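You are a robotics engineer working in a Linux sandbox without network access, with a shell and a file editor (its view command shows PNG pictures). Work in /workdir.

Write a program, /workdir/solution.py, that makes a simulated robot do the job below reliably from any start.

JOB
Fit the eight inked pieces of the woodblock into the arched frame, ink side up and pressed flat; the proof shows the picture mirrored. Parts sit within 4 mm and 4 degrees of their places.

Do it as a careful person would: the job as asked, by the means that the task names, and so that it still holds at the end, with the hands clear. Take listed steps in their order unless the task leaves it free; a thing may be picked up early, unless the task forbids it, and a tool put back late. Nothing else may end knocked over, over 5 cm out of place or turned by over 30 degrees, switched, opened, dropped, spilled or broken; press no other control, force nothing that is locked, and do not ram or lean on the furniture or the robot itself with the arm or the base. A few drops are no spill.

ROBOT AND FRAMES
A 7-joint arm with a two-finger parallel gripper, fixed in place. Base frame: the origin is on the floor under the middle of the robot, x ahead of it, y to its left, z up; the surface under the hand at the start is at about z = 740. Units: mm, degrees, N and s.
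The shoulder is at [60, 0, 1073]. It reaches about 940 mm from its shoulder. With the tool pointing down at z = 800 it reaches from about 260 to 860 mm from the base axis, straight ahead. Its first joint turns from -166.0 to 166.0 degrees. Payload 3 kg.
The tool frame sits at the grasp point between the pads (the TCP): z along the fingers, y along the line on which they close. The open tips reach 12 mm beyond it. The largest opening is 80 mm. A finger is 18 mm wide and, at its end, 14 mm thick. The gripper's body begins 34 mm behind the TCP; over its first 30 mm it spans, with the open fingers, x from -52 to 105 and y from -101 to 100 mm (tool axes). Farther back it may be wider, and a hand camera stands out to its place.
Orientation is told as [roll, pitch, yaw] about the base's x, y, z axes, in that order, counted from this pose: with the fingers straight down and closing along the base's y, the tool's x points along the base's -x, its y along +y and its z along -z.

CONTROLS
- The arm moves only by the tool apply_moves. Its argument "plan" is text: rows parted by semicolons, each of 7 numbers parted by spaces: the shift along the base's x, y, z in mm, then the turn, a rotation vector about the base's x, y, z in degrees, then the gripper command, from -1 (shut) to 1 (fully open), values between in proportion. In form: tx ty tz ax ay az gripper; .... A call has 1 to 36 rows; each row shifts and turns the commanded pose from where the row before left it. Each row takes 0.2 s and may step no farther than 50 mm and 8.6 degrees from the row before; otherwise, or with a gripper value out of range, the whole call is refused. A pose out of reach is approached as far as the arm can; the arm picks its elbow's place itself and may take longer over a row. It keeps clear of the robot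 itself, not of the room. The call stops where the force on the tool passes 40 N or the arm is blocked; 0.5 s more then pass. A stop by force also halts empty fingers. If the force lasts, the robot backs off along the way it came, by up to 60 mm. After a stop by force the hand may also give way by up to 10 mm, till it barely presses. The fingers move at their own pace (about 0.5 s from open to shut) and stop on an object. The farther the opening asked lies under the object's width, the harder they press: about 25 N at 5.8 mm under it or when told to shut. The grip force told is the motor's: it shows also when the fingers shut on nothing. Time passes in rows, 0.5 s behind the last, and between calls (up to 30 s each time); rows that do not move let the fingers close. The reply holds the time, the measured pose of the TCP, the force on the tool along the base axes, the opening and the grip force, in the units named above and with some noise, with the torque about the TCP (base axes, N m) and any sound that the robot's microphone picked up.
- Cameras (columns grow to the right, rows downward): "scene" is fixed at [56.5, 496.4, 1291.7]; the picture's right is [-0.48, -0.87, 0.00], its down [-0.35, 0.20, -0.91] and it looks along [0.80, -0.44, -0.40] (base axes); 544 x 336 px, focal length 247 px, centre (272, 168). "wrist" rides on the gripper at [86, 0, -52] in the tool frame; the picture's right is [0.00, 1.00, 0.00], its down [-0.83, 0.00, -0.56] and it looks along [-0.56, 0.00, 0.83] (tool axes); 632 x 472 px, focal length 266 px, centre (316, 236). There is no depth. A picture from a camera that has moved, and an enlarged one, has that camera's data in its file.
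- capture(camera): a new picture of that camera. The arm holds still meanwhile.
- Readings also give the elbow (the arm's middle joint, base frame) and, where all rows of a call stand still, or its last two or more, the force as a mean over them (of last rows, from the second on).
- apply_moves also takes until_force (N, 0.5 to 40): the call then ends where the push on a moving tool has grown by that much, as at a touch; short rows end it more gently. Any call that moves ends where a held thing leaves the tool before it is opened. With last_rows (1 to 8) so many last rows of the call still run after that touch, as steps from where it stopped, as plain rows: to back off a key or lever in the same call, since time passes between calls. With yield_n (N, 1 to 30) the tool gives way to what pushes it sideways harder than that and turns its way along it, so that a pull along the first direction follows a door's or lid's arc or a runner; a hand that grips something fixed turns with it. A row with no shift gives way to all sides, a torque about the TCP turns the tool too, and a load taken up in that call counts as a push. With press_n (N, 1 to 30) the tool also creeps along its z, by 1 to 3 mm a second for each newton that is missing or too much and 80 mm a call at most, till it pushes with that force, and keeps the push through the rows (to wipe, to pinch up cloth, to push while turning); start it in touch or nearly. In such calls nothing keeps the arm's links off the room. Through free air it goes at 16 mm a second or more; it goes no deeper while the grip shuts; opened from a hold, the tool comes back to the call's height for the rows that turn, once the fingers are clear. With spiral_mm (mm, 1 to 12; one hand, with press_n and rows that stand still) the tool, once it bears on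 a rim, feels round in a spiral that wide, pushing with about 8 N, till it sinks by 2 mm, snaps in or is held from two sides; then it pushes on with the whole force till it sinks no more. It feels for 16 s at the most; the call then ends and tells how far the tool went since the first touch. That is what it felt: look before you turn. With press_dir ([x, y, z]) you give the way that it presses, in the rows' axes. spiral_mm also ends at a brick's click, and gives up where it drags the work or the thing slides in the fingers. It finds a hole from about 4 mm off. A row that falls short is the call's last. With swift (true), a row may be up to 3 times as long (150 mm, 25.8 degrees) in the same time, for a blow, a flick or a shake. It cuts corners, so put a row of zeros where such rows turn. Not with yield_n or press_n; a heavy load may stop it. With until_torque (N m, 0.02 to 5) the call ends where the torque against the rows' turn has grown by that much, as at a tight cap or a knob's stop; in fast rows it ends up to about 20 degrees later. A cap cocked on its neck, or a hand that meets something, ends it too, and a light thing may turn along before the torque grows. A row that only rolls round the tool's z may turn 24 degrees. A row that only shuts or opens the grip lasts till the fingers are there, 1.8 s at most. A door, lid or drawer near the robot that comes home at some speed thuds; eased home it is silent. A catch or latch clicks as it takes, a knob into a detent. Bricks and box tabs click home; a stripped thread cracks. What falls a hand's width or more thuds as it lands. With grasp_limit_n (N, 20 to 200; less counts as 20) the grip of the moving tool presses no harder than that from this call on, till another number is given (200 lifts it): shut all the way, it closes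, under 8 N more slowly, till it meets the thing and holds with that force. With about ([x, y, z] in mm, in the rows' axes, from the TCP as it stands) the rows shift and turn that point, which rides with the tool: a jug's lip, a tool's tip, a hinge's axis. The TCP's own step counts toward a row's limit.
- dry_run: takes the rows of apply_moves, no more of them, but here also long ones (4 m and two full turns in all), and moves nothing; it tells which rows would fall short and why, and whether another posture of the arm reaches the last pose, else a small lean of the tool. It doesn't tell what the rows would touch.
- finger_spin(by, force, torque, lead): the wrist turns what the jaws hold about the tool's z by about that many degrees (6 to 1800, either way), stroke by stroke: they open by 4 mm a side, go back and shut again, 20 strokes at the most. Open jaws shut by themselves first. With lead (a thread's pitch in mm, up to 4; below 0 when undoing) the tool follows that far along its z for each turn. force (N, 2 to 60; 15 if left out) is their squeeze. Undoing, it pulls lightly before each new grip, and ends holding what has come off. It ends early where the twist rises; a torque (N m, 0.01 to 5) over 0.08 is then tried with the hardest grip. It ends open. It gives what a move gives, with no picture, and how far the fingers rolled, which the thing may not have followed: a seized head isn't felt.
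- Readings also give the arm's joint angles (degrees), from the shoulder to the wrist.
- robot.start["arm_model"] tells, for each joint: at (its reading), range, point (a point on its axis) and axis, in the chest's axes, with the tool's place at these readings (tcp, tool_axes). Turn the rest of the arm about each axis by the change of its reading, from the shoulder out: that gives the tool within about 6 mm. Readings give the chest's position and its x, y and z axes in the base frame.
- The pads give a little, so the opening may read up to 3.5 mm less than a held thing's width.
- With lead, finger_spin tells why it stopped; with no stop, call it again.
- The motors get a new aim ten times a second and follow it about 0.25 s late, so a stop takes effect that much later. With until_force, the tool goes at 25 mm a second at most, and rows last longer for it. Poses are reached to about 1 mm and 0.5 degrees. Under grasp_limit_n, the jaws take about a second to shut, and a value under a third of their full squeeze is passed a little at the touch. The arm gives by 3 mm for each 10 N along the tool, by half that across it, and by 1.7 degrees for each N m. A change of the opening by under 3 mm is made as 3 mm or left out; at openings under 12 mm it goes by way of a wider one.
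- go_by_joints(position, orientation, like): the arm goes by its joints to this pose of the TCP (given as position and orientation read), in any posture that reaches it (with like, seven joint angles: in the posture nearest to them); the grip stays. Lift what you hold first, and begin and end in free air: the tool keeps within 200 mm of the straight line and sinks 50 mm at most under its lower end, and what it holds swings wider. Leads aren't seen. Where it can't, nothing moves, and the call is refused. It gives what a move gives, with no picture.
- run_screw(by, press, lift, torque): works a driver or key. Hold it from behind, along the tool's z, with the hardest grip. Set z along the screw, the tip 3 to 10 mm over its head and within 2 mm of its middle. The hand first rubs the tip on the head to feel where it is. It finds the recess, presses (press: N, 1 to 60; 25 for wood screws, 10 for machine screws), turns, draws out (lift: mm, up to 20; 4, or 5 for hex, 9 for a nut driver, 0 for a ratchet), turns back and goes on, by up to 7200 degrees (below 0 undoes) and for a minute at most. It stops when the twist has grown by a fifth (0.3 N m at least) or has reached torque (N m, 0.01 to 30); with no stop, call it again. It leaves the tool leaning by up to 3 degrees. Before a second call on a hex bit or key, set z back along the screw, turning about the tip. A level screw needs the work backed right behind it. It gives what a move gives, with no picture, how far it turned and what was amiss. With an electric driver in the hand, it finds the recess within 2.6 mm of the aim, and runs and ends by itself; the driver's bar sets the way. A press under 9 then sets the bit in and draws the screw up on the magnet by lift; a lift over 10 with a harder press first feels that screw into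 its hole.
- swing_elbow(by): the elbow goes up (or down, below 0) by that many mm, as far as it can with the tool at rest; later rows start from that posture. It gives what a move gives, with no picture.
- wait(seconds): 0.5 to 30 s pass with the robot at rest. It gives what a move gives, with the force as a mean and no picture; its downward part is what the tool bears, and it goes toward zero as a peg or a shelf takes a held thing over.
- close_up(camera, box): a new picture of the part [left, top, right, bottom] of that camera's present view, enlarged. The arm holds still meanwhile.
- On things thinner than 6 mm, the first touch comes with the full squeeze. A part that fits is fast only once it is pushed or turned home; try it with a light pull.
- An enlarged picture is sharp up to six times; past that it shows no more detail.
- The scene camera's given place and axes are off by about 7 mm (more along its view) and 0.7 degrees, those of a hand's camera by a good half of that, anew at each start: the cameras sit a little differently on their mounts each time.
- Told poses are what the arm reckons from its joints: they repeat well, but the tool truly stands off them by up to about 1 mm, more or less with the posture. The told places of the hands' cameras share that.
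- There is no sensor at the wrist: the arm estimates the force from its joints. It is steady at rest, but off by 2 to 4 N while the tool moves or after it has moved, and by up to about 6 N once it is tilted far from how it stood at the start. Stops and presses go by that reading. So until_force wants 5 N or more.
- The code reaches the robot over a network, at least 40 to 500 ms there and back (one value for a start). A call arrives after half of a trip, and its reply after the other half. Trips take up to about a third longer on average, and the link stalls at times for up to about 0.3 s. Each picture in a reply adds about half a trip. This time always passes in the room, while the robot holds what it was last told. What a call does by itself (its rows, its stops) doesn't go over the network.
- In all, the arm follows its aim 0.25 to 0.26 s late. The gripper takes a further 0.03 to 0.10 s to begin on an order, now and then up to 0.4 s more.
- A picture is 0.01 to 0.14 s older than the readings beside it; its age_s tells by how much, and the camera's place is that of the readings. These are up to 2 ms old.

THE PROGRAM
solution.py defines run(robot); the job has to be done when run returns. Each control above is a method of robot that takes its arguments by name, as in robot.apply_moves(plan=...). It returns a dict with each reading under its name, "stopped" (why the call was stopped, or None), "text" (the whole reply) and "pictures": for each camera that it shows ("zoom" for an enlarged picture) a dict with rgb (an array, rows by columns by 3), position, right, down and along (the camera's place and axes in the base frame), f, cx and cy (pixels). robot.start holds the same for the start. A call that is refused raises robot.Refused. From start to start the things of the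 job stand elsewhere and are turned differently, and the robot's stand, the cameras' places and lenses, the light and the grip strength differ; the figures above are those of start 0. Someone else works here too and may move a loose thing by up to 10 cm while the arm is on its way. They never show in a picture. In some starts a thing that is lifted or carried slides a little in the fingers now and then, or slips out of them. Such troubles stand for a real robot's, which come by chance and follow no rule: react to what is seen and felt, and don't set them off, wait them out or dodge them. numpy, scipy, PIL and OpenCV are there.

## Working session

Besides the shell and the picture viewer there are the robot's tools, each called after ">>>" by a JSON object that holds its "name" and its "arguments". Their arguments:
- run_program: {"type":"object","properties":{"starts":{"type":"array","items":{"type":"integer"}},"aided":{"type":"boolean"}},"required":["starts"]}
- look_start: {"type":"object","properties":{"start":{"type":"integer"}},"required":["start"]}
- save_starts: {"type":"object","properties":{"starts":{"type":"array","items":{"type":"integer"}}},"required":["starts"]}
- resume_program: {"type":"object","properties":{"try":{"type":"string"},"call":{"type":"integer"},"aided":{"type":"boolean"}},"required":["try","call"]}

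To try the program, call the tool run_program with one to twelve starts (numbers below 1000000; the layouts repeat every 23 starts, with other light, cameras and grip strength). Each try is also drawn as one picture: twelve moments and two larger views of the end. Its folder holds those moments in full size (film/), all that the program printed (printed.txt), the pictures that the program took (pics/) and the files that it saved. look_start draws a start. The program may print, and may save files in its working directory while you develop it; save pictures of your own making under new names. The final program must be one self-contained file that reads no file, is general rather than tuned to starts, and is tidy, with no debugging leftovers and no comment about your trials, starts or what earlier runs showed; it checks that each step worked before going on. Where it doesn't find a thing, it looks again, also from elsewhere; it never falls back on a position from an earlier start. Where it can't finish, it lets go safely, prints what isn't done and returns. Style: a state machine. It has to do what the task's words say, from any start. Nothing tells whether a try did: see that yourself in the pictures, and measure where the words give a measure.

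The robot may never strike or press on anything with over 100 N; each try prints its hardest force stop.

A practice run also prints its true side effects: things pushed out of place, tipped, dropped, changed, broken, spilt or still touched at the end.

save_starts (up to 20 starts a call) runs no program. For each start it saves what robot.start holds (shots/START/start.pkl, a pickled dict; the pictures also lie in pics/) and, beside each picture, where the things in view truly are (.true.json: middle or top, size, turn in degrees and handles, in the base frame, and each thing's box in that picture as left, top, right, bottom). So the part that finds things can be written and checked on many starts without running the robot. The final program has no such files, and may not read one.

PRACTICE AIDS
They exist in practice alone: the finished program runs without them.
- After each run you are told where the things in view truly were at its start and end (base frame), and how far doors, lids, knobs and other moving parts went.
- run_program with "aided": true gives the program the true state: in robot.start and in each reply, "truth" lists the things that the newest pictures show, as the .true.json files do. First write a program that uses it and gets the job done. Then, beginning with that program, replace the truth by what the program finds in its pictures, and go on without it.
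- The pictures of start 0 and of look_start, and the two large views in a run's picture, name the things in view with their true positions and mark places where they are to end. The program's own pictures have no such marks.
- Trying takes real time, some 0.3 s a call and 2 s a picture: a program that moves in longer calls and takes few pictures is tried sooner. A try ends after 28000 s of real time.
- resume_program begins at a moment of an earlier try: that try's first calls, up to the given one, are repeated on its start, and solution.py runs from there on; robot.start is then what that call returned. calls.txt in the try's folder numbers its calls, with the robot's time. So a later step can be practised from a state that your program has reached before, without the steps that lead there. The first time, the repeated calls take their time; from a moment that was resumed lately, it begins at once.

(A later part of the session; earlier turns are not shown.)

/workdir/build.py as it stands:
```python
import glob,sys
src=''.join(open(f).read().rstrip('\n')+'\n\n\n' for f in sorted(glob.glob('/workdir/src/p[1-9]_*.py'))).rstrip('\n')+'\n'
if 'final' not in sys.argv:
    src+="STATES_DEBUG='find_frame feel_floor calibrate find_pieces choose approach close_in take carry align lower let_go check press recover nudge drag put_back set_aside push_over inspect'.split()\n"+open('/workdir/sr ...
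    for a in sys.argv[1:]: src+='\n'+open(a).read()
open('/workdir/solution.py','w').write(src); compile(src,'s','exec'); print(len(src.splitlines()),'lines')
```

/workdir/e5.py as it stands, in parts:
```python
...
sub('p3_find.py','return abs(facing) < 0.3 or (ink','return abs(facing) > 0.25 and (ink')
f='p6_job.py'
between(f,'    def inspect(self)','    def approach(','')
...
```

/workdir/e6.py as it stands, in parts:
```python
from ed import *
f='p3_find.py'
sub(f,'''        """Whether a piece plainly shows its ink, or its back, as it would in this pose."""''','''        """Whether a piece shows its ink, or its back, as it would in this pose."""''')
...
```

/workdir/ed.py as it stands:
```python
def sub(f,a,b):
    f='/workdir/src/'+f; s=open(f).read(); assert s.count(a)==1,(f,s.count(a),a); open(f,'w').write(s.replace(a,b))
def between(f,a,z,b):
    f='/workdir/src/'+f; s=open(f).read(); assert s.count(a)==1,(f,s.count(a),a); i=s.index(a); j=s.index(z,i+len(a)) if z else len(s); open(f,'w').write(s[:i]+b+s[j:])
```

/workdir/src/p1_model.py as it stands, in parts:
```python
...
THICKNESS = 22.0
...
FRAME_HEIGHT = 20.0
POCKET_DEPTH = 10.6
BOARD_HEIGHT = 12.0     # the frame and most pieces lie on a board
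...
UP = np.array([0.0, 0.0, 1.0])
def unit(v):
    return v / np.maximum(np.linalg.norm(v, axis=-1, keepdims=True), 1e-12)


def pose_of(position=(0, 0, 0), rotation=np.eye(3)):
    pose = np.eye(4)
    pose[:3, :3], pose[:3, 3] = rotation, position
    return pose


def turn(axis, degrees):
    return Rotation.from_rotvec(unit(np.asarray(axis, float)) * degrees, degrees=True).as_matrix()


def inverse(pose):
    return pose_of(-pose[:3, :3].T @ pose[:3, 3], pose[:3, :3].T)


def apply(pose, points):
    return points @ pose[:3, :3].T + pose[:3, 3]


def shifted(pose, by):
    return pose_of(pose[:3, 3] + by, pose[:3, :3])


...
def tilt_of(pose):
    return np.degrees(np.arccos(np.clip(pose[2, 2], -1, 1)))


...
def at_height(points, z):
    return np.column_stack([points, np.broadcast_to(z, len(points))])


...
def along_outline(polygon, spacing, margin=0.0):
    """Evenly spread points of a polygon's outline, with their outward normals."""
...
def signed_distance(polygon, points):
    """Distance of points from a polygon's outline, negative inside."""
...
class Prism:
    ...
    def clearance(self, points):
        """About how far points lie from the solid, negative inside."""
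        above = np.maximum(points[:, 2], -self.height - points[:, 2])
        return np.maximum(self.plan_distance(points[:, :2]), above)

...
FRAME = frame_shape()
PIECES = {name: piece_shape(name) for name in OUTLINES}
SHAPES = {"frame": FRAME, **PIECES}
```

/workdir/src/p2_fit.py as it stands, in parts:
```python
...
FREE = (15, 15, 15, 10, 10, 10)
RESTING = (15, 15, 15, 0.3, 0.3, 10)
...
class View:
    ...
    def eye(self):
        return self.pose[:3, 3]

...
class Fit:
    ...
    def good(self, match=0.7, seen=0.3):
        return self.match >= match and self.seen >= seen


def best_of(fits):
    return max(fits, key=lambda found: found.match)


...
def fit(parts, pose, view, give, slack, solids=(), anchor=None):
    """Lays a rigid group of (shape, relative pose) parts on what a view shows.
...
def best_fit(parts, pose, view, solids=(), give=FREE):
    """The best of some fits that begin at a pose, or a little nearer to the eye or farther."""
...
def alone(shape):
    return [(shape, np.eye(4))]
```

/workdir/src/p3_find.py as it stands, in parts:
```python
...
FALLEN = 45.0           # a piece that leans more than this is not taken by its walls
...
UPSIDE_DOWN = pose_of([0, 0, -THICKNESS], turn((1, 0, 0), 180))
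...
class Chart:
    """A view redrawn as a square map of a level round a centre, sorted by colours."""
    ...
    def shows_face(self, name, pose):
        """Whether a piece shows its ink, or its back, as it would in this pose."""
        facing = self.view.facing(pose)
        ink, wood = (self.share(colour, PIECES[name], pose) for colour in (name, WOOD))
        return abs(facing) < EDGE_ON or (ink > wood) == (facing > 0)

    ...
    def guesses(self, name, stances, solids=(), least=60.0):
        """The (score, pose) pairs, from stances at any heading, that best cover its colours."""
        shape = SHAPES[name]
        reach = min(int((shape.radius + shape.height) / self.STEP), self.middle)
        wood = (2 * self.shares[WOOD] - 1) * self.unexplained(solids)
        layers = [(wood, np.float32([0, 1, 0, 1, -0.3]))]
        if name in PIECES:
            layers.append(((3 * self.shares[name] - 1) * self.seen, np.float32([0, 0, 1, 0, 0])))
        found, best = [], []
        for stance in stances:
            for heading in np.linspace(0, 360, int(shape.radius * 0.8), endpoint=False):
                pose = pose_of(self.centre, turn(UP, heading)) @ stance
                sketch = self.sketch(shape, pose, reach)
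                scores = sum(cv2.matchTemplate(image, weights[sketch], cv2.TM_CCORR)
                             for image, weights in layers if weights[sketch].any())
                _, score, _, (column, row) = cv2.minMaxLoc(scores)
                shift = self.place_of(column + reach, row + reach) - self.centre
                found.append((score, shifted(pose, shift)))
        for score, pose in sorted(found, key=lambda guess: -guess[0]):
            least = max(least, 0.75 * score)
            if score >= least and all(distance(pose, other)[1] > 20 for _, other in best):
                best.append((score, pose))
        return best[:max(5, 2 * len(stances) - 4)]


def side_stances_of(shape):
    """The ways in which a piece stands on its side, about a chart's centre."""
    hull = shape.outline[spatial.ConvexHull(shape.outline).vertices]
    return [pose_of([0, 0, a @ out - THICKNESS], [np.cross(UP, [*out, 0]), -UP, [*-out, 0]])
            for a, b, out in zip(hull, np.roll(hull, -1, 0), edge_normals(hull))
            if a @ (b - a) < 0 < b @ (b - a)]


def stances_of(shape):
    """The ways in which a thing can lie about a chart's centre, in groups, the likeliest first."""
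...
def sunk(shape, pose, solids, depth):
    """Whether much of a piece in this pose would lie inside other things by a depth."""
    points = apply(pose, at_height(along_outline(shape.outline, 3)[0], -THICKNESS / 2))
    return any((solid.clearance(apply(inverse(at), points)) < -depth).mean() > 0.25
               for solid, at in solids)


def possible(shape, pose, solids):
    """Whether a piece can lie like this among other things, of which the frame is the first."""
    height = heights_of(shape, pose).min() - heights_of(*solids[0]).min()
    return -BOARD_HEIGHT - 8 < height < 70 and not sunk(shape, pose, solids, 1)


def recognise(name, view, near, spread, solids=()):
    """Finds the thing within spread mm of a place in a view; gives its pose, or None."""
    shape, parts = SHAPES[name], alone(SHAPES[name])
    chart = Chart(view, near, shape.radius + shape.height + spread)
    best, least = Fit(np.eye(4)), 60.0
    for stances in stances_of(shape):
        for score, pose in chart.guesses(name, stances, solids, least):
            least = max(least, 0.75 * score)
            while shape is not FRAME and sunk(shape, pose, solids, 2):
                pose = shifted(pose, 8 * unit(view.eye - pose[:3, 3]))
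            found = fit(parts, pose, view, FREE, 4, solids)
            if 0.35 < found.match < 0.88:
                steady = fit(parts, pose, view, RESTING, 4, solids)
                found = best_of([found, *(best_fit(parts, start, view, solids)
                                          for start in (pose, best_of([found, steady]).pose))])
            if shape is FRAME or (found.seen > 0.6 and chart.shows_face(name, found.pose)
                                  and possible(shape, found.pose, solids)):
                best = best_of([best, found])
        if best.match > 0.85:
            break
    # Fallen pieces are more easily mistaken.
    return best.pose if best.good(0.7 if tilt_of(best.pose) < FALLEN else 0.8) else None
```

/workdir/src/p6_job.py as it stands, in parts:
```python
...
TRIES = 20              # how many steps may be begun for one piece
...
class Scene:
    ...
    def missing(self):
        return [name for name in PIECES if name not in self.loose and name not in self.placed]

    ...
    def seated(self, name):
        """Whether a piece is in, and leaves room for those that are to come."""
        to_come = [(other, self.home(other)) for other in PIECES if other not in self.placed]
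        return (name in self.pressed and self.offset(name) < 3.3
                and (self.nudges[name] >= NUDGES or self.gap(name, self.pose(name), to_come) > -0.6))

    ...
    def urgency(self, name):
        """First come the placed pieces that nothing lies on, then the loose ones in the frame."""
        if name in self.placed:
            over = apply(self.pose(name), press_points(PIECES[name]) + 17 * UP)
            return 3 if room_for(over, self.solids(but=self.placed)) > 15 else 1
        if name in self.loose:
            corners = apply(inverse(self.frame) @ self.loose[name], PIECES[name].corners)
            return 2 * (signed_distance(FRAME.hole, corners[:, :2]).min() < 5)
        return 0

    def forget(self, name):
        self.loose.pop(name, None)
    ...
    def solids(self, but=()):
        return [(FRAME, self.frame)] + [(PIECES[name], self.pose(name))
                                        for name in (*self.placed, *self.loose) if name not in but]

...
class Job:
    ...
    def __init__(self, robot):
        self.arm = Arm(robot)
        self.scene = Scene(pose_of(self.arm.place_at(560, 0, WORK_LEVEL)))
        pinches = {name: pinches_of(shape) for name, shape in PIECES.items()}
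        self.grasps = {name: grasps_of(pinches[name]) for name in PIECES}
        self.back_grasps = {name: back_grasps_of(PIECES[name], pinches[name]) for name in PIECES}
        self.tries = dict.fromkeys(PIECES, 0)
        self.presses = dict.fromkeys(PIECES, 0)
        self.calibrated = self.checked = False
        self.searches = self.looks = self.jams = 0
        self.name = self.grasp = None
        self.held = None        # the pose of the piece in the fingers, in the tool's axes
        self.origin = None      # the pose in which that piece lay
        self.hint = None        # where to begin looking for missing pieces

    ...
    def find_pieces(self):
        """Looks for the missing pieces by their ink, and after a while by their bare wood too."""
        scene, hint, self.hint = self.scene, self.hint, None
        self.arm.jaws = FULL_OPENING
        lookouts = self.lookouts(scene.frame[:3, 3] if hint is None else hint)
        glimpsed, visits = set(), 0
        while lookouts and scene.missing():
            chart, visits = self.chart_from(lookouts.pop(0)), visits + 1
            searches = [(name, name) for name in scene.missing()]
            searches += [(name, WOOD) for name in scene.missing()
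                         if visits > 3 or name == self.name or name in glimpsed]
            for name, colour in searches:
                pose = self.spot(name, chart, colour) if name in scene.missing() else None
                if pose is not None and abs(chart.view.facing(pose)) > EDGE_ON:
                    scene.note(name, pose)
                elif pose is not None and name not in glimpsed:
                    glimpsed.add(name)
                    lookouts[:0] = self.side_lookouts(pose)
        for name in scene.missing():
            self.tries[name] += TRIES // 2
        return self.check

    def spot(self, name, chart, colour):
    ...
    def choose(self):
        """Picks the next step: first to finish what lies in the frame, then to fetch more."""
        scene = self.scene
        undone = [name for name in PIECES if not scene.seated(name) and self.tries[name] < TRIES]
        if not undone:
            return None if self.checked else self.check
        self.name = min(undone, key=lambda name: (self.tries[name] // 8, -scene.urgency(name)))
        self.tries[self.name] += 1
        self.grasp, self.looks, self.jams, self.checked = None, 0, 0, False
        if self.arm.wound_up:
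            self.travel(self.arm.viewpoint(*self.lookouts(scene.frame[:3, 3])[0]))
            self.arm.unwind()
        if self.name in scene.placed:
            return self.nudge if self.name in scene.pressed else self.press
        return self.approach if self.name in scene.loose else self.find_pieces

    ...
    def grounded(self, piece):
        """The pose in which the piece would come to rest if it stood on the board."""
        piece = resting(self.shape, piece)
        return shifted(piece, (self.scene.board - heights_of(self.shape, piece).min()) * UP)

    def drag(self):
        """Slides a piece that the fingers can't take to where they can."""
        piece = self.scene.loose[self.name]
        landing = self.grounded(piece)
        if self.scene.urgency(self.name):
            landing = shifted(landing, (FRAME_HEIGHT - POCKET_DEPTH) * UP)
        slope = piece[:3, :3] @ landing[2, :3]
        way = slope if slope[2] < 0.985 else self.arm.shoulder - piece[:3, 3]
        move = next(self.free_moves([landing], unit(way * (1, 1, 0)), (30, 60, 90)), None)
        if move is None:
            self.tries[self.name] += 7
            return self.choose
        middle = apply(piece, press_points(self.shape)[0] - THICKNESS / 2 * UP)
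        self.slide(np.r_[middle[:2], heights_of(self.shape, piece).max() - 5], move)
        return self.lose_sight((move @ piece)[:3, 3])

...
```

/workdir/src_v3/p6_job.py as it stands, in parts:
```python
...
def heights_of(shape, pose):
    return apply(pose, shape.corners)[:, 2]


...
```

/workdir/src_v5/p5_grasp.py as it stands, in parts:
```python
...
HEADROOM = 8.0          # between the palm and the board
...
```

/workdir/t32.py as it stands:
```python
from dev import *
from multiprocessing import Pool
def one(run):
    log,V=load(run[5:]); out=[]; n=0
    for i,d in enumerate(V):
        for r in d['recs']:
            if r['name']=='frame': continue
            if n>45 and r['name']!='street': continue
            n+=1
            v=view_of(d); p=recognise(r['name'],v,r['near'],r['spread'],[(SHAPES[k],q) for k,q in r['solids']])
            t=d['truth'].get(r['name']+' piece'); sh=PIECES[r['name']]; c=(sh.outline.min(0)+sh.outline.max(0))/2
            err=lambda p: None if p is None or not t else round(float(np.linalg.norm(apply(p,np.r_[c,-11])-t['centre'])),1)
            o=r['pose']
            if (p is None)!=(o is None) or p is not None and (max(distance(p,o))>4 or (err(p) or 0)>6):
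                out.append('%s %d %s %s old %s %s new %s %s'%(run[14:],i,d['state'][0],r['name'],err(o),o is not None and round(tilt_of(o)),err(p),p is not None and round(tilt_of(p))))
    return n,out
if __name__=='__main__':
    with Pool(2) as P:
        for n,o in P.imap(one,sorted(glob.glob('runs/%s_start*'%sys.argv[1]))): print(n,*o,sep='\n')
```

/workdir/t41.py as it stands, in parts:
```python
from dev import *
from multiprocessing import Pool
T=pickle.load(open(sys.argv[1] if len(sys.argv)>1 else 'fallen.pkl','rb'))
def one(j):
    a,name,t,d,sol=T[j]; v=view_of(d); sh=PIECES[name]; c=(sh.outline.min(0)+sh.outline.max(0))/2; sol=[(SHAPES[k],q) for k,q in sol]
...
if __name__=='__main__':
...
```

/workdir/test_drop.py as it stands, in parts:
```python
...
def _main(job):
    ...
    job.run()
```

View /workdir/v/a.png

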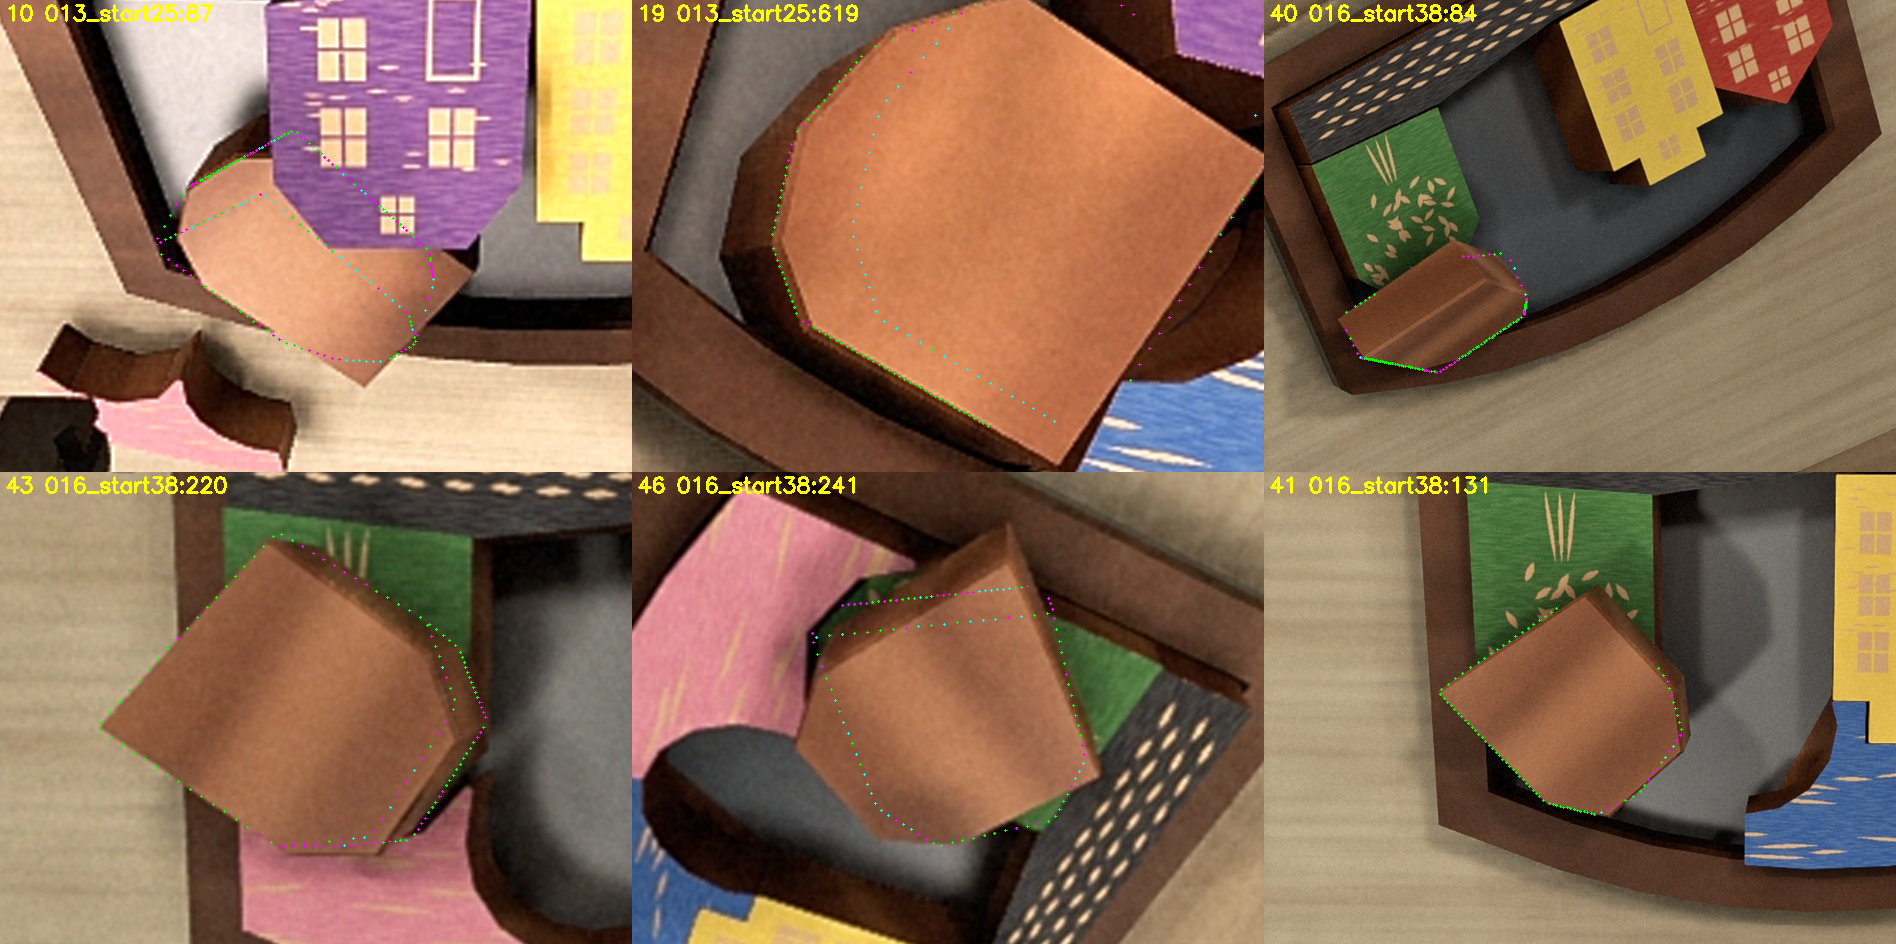

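```bash
cd /workdir && python - <<'E'
from ed import *
between('p3_find.py','def stances_of(shape):','def sunk','''def stances_of(shape):
    """The ways in which a thing can lie about a chart's centre, the likeliest first.

    They come in groups, each with how far over the usual level it is looked for.
    """
    def leaning(angle):
        axes = [turn(UP, heading)[:, 0] for heading in range(0, 360, 60)]
        return [pose_of([0, 0, -THICKNESS * angle / 180], turn(axis, angle)) for axis in axes]

    if shape is FRAME:
        return [(0, [np.eye(4)])]
    fallen = [UPSIDE_DOWN, *side_stances_of(shape)]
    return [(0, [np.eye(4)]), (0, leaning(22)), (0, fallen), (33, [np.eye(4), *fallen]),
            (15, leaning(158)), (20, leaning(128)), (20, leaning(52))]


''')
between('p3_find.py','def recognise',None,'''def recognise(name, view, near, spread, solids=()):
    """Finds the thing within spread mm of a place in a view; gives its pose, or None."""
    shape, parts, sight = SHAPES[name], alone(SHAPES[name]), unit(view.eye - near)
    best, least = Fit(np.eye(4)), 60.0
    for rise, stances in stances_of(shape):
        chart = Chart(view, near + rise * sight, shape.radius + shape.height + spread)
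        for score, pose in chart.guesses(name, stances, solids, least):
            least = max(least, 0.75 * score)
            found = fit(parts, pose, view, FREE, 4, solids)
            if 0.35 < found.match < 0.88:
                steady = fit(parts, pose, view, RESTING, 4, solids)
                found = best_of([found, *(best_fit(parts, start, view, solids)
                                          for start in (pose, best_of([found, steady]).pose))])
            if shape is FRAME or (found.seen > 0.6 and chart.shows_face(name, found.pose)
                                  and possible(shape, found.pose, solids)):
                best = best_of([best, found])
        if best.match > 0.85:
            break
    # Fallen pieces are more easily mistaken.
    return best.pose if best.good(0.7 if tilt_of(best.pose) < FALLEN else 0.8) else None
''')
E
time python t41.py hard.pkl
python - <<'E'
from ed import *
sub('p3_find.py','''            least = max(least, 0.75 * score)
            found''','''            least = max(least, 0.75 * score * (1 - rise / np.linalg.norm(view.eye - near)) ** 0)
            while shape is not FRAME and sunk(shape, pose, solids, 2):
                pose = shifted(pose, 8 * sight)
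            found''')
sub('p3_find.py','chart.guesses(name, stances, solids, least)','chart.guesses(name, stances, solids, least * (0.75 if rise else 1))')
E
time python t41.py hard.pkl
```

```text
ok 42 of 47 weak 
none 6n tree t142 | 10n tree t170
bad 18n tree t180>154 e9 m0.81 | 28n stre t91>84 e13 m0.90 | 29n stre t91>83 e25 m0.95
ok 42 of 47 weak 
none 6n tree t142 | 10n tree t170
bad 18n tree t180>154 e9 m0.81 | 28n stre t91>84 e13 m0.90 | 29n stre t91>83 e25 m0.95
real	2m9.981s
user	4m15.737s
sys	0m0.155s

real	2m22.320s
user	4m39.777s
sys	0m0.153s
```

```bash
cd /workdir && python - <<'E'
from ed import *
sub('p3_find.py','''            least = max(least, 0.75 * score * (1 - rise / np.linalg.norm(view.eye - near)) ** 0)
            while shape is not FRAME and sunk(shape, pose, solids, 2):
                pose = shifted(pose, 8 * sight)
            found''','''            least = max(least, 0.75 * score)
            found''')
sub('p3_find.py','chart.guesses(name, stances, solids, least * (0.75 if rise else 1))','chart.guesses(name, stances, solids, least)')
between('p3_find.py','def stances_of(shape):','def recognise','''def stances_of(shape, crowded):
    """The ways in which a thing can lie about a chart's centre, the likeliest first.

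    They come in groups, each with how far over the usual level it is looked for.
    In a crowded place a piece may also lie on other things, or lean steeply.
    """
    def leaning(angle):
        axes = [turn(UP, heading)[:, 0] for heading in range(0, 360, 60)]
        return [pose_of([0, 0, -THICKNESS * angle / 180], turn(axis, angle)) for axis in axes]

    upright = [np.eye(4)]
    if shape is FRAME:
        return [(0, upright)]
    fallen = [UPSIDE_DOWN, *side_stances_of(shape)]
    groups = [(0, upright), (0, leaning(22)), (0, fallen), (15, leaning(158))]
    return groups + crowded * [(33, upright + fallen), (20, leaning(128)), (20, leaning(52))]


def possible(shape, pose, solids):
    """Whether a piece can lie like this among other things, of which the frame is the first."""
    points = apply(pose, at_height(along_outline(shape.outline, 3)[0], -THICKNESS / 2))
    height = heights_of(shape, pose).min() - heights_of(*solids[0]).min()
    return -BOARD_HEIGHT - 8 < height < 70 and all(
        (solid.clearance(apply(inverse(at), points)) < -1).mean() < 0.25 for solid, at in solids)


''')
sub('p3_find.py','''    best, least = Fit(np.eye(4)), 60.0
    for rise, stances in stances_of(shape):
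''','''    crowded = any(np.linalg.norm(at[:3, 3] - near) < solid.radius + 40 for solid, at in solids)
    best, least = Fit(np.eye(4)), 60.0
    for rise, stances in stances_of(shape, crowded):
''')
sub('p6_job.py','''        """First come the placed pieces that nothing lies on, then the loose ones in the frame."""''','''        """First come the placed pieces that nothing lies on, then the loose ones in the way."""''')
sub('p6_job.py','''        if name in self.loose:
            corners = apply(inverse(self.frame) @ self.loose[name], PIECES[name].corners)
            return 2 * (signed_distance(FRAME.hole, corners[:, :2]).min() < 5)
        return 0
''','''        if name in self.loose:
            corners = apply(inverse(self.frame) @ self.loose[name], PIECES[name].corners)
            margin = np.where(corners[:, 2] > THICKNESS - POCKET_DEPTH + HEADROOM, 120, 5)
            return 2 * (signed_distance(FRAME.hole, corners[:, :2]) < margin).any()
        return 0
''')
sub('p6_job.py','''        if self.scene.urgency(self.name):
            landing = shifted(landing, (FRAME_HEIGHT - POCKET_DEPTH) * UP)
''','''        if signed_distance(FRAME.outline, apply(inverse(frame), piece[:3, 3])[None, :2]) < 0:
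            landing = shifted(landing, (FRAME_HEIGHT - POCKET_DEPTH) * UP)
''')
sub('p6_job.py','''        piece = self.scene.loose[self.name]
        landing = self.grounded(piece)
''','''        piece, frame = self.scene.loose[self.name], self.scene.frame
        landing = self.grounded(piece)
''')
sub('p6_job.py','''        for name in scene.missing():
            self.tries[name] += TRIES // 2
        return self.check
''','''        self.unfound = Counter({name: self.unfound[name] + 1 for name in scene.missing()})
        return self.check
''')
sub('p6_job.py','''        undone = [name for name in PIECES if not scene.seated(name) and self.tries[name] < TRIES]
        if not undone:
            return None if self.checked else self.check
        self.name = min(undone, key=lambda name: (self.tries[name] // 8, -scene.urgency(name)))
''','''        undone = {name: scene.urgency(name) for name in PIECES if not scene.seated(name)
                  and self.tries[name] < TRIES and self.unfound[name] < 3}
        if not undone:
            return None if self.checked else self.check
        self.name = min(undone, key=lambda name: (self.unfound[name], not undone[name],
                                                  self.tries[name] // 8, -undone[name]))
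''')
sub('p6_job.py','''        self.tries = dict.fromkeys(PIECES, 0)
        self.presses = dict.fromkeys(PIECES, 0)
''','''        self.tries, self.presses = Counter(), Counter()
        self.unfound = Counter()        # how many searches in a row have missed each piece
''')
E
grep -n "unfound\|tries" src/p6_job.py
```

```text
195:        self.tries, self.presses = Counter(), Counter()
196:        self.unfound = Counter()        # how many searches in a row have missed each piece
335:        self.unfound = Counter({name: self.unfound[name] + 1 for name in scene.missing()})
359:                  and self.tries[name] < TRIES and self.unfound[name] < 3}
362:        self.name = min(undone, key=lambda name: (self.unfound[name], not undone[name],
363:                                                  self.tries[name] // 8, -undone[name]))
364:        self.tries[self.name] += 1
630:            self.tries[self.name] += 7
663:        tries, askew = self.tries[self.name], distance(self.origin, level)[1] > 2.5
664:        lengths = (50, 90, 140, 190) if askew or tries > 4 else (0, 50, 90, 140, 190)
665:        for move in self.free_moves([landing, fallen], turn(UP, 100 * tries)[:, 0], lengths):
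```

```bash
cd /workdir && python - <<'E'
from ed import *
sub('p6_job.py','''        self.unfound = Counter({name: self.unfound[name] + 1 for name in scene.missing()})
''','''        self.unfound = scene.missing()
''')
sub('p6_job.py','''        undone = {name: scene.urgency(name) for name in PIECES if not scene.seated(name)
                  and self.tries[name] < TRIES and self.unfound[name] < 3}
''','''        undone = {name: scene.urgency(name) for name in PIECES
                  if not scene.seated(name) and self.tries[name] < TRIES}
''')
sub('p6_job.py','''(self.unfound[name], not undone[name],
                                                  self.tries[name] // 8, -undone[name]))
        self.tries[self.name] += 1
''','''(name in self.unfound, not undone[name],
                                                  self.tries[name] // 8, -undone[name]))
        self.tries[self.name] += 6 if self.name in self.unfound else 1
''')
sub('p6_job.py','''        self.unfound = Counter()        # how many searches in a row have missed each piece
''','''        self.unfound = []       # the pieces that the last search missed
''')
sub('p6_job.py','''            return 2 * (signed_distance(FRAME.hole, corners[:, :2]) < margin).any()
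        return 0
''','''            return 2 * (signed_distance(FRAME.hole, corners[:, :2]) < margin).any()
        return 2
''')
sub('p6_job.py','''"""First come the placed pieces that nothing lies on, then the loose ones in the way."""''','''"""First come the placed pieces that nothing lies on, then any that may be in the way."""''')
E
grep -v "^     mv" runs/016_start28/trace.txt | cut -c1-250 | grep -B4 -A3 "set_aside evening sky -> put_back"; grep -c . runs/016_start28/trace.txt; grep -v "^     mv" runs/016_start74/trace.txt | cut -c1-200 | grep -A3 "close_in street -> take #42"; grep -A8 "close_in street -> take #42" runs/016_start74/trace.txt | cut -c1-200
```

```text
[776] check evening sky -> choose #122(fram 0.99/0.51)(day  0.94/0.80 i0.89)(low  0.78/0.99 i0.77)(step 0.98/0.95 i0.89)(tree 0.80/0.89 i0.82)(gabl 0.85/0.85 i0.69)(stre 0.89/0.83 i0.76) fr [627.68,-48.58,-89.85] off st[0.1,-0.2,0.1] ga[-0.,-0.4,-0.]
[782] approach evening sky -> close_in #123(even 0.88/0.90) piece [785.96,-89.37,751.94] tilt 179 r 731 grasp [-8.1,-7.27,-25.64] hd 166 lean 160 roll 0 w 52 c 4.7 tip 80
[786] close_in evening sky -> take #124(even 0.93/0.87)
[792] take evening sky -> set_aside
[792] set_aside evening sky -> put_back
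[800] put_back evening sky -> find_pieces
[804] find_pieces evening sky -> check #125 #126(sun 0.98/1.00 i0.90) #127(even 0.95/0.95 i0.00)
[810] check evening sky -> choose #128(fram 0.99/0.52)(day  0.93/0.80 i0.89)(low  0.78/0.99 i0.76)(step 0.99/0.94 i0.89)(tree 0.78/0.89 i0.81)(gabl 0.85/0.85 i0.69)(stre 0.89/0.83 i0.75) fr [627.47,-48.68,-89.92] off st[0.1,-0.2,0.1] ga[-0.1,-0.3,0.1
207
[201] close_in street -> take #42(stre 0.97/0.87)
take street INTERRUPTED stopped in row 4: the held thing left the tool; the commanded pose is now the measured one
A move ended early: stopped in row 4: the held thing left the tool; the commanded pose is now the measured one
[210] recover street -> find_pieces
[201] close_in street -> take #42(stre 0.97/0.87)
     mv 9 [0.35,0.05,-18.] {'until_force': 8} -> [499.0, 209.4, 770.5] F [-2.1, -1.9, 1.5] w 34.8  
     mv 4 [0.,0.,30.] {} -> [498.6, 209.3, 800.7] F [-2.3, -1.1, -2.1] w 0.0 stopped in row 4: the held thing left the tool; the commanded pose is  
take street INTERRUPTED stopped in row 4: the held thing left the tool; the commanded pose is now the measured one
A move ended early: stopped in row 4: the held thing left the tool; the commanded pose is now the measured one
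[210] recover street -> find_pieces
[291] find_pieces street -> check #43 #44 #45(stre 0.00/0.00) #46 #47(gabl 0.97/1.00 i0.65) #48(tree 0.93/0.94 i0.76) #49(step 0.30/0.67 i0.62) #50(low  0.88/0.66 i0.72) #51(day  0.90/0.53) #52(even 0
[298] check street -> choose #67(fram 0.99/0.89) fr [626.61,-47.62,-90.43] off 
[303] approach street -> close_in #68(stre 0.99/1.00) piece [493.,211.23,755.02] tilt 91 r 482 grasp [0.42,-15.13,-11.] hd 2 lean 91 roll 57 w 22 c 0.0 tip 22
```

```bash
cd /workdir && (python t32.py 014 2>&1 | cut -c1-160 | tail -40)
```

```text
10
8
26
54
28 7 find_pieces street old None False new 2.4 94
28 20 find_pieces street old None False new 5.4 90
28 25 find_pieces street old 10.7 157 new None False
28 35 find_pieces street old None False new 3.9 77
28 36 find_pieces street old 252.9 85 new 262.6 158
28 42 approach street old None False new 287.9 91
28 49 find_pieces street old None False new 5.9 83
28 54 find_pieces street old None False new 5.2 91
28 58 find_pieces street old None False new 4.0 90
28 60 find_pieces street old None False new 230.2 94
28 63 find_pieces street old None False new 3.3 91
9
50
5 27 find_pieces street old None False new 2.5 90
5 45 find_pieces street old None False new 5.9 78
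5 55 find_pieces street old None False new 1.1 90
5 60 find_pieces street old None False new 3.2 90
26
51 21 find_pieces street old None False new 2.6 90
51 28 find_pieces street old 6.3 91 new 6.3 91
11
```

```bash
cd /workdir && python build.py test_drop.py
```

```text
1892 lines
```

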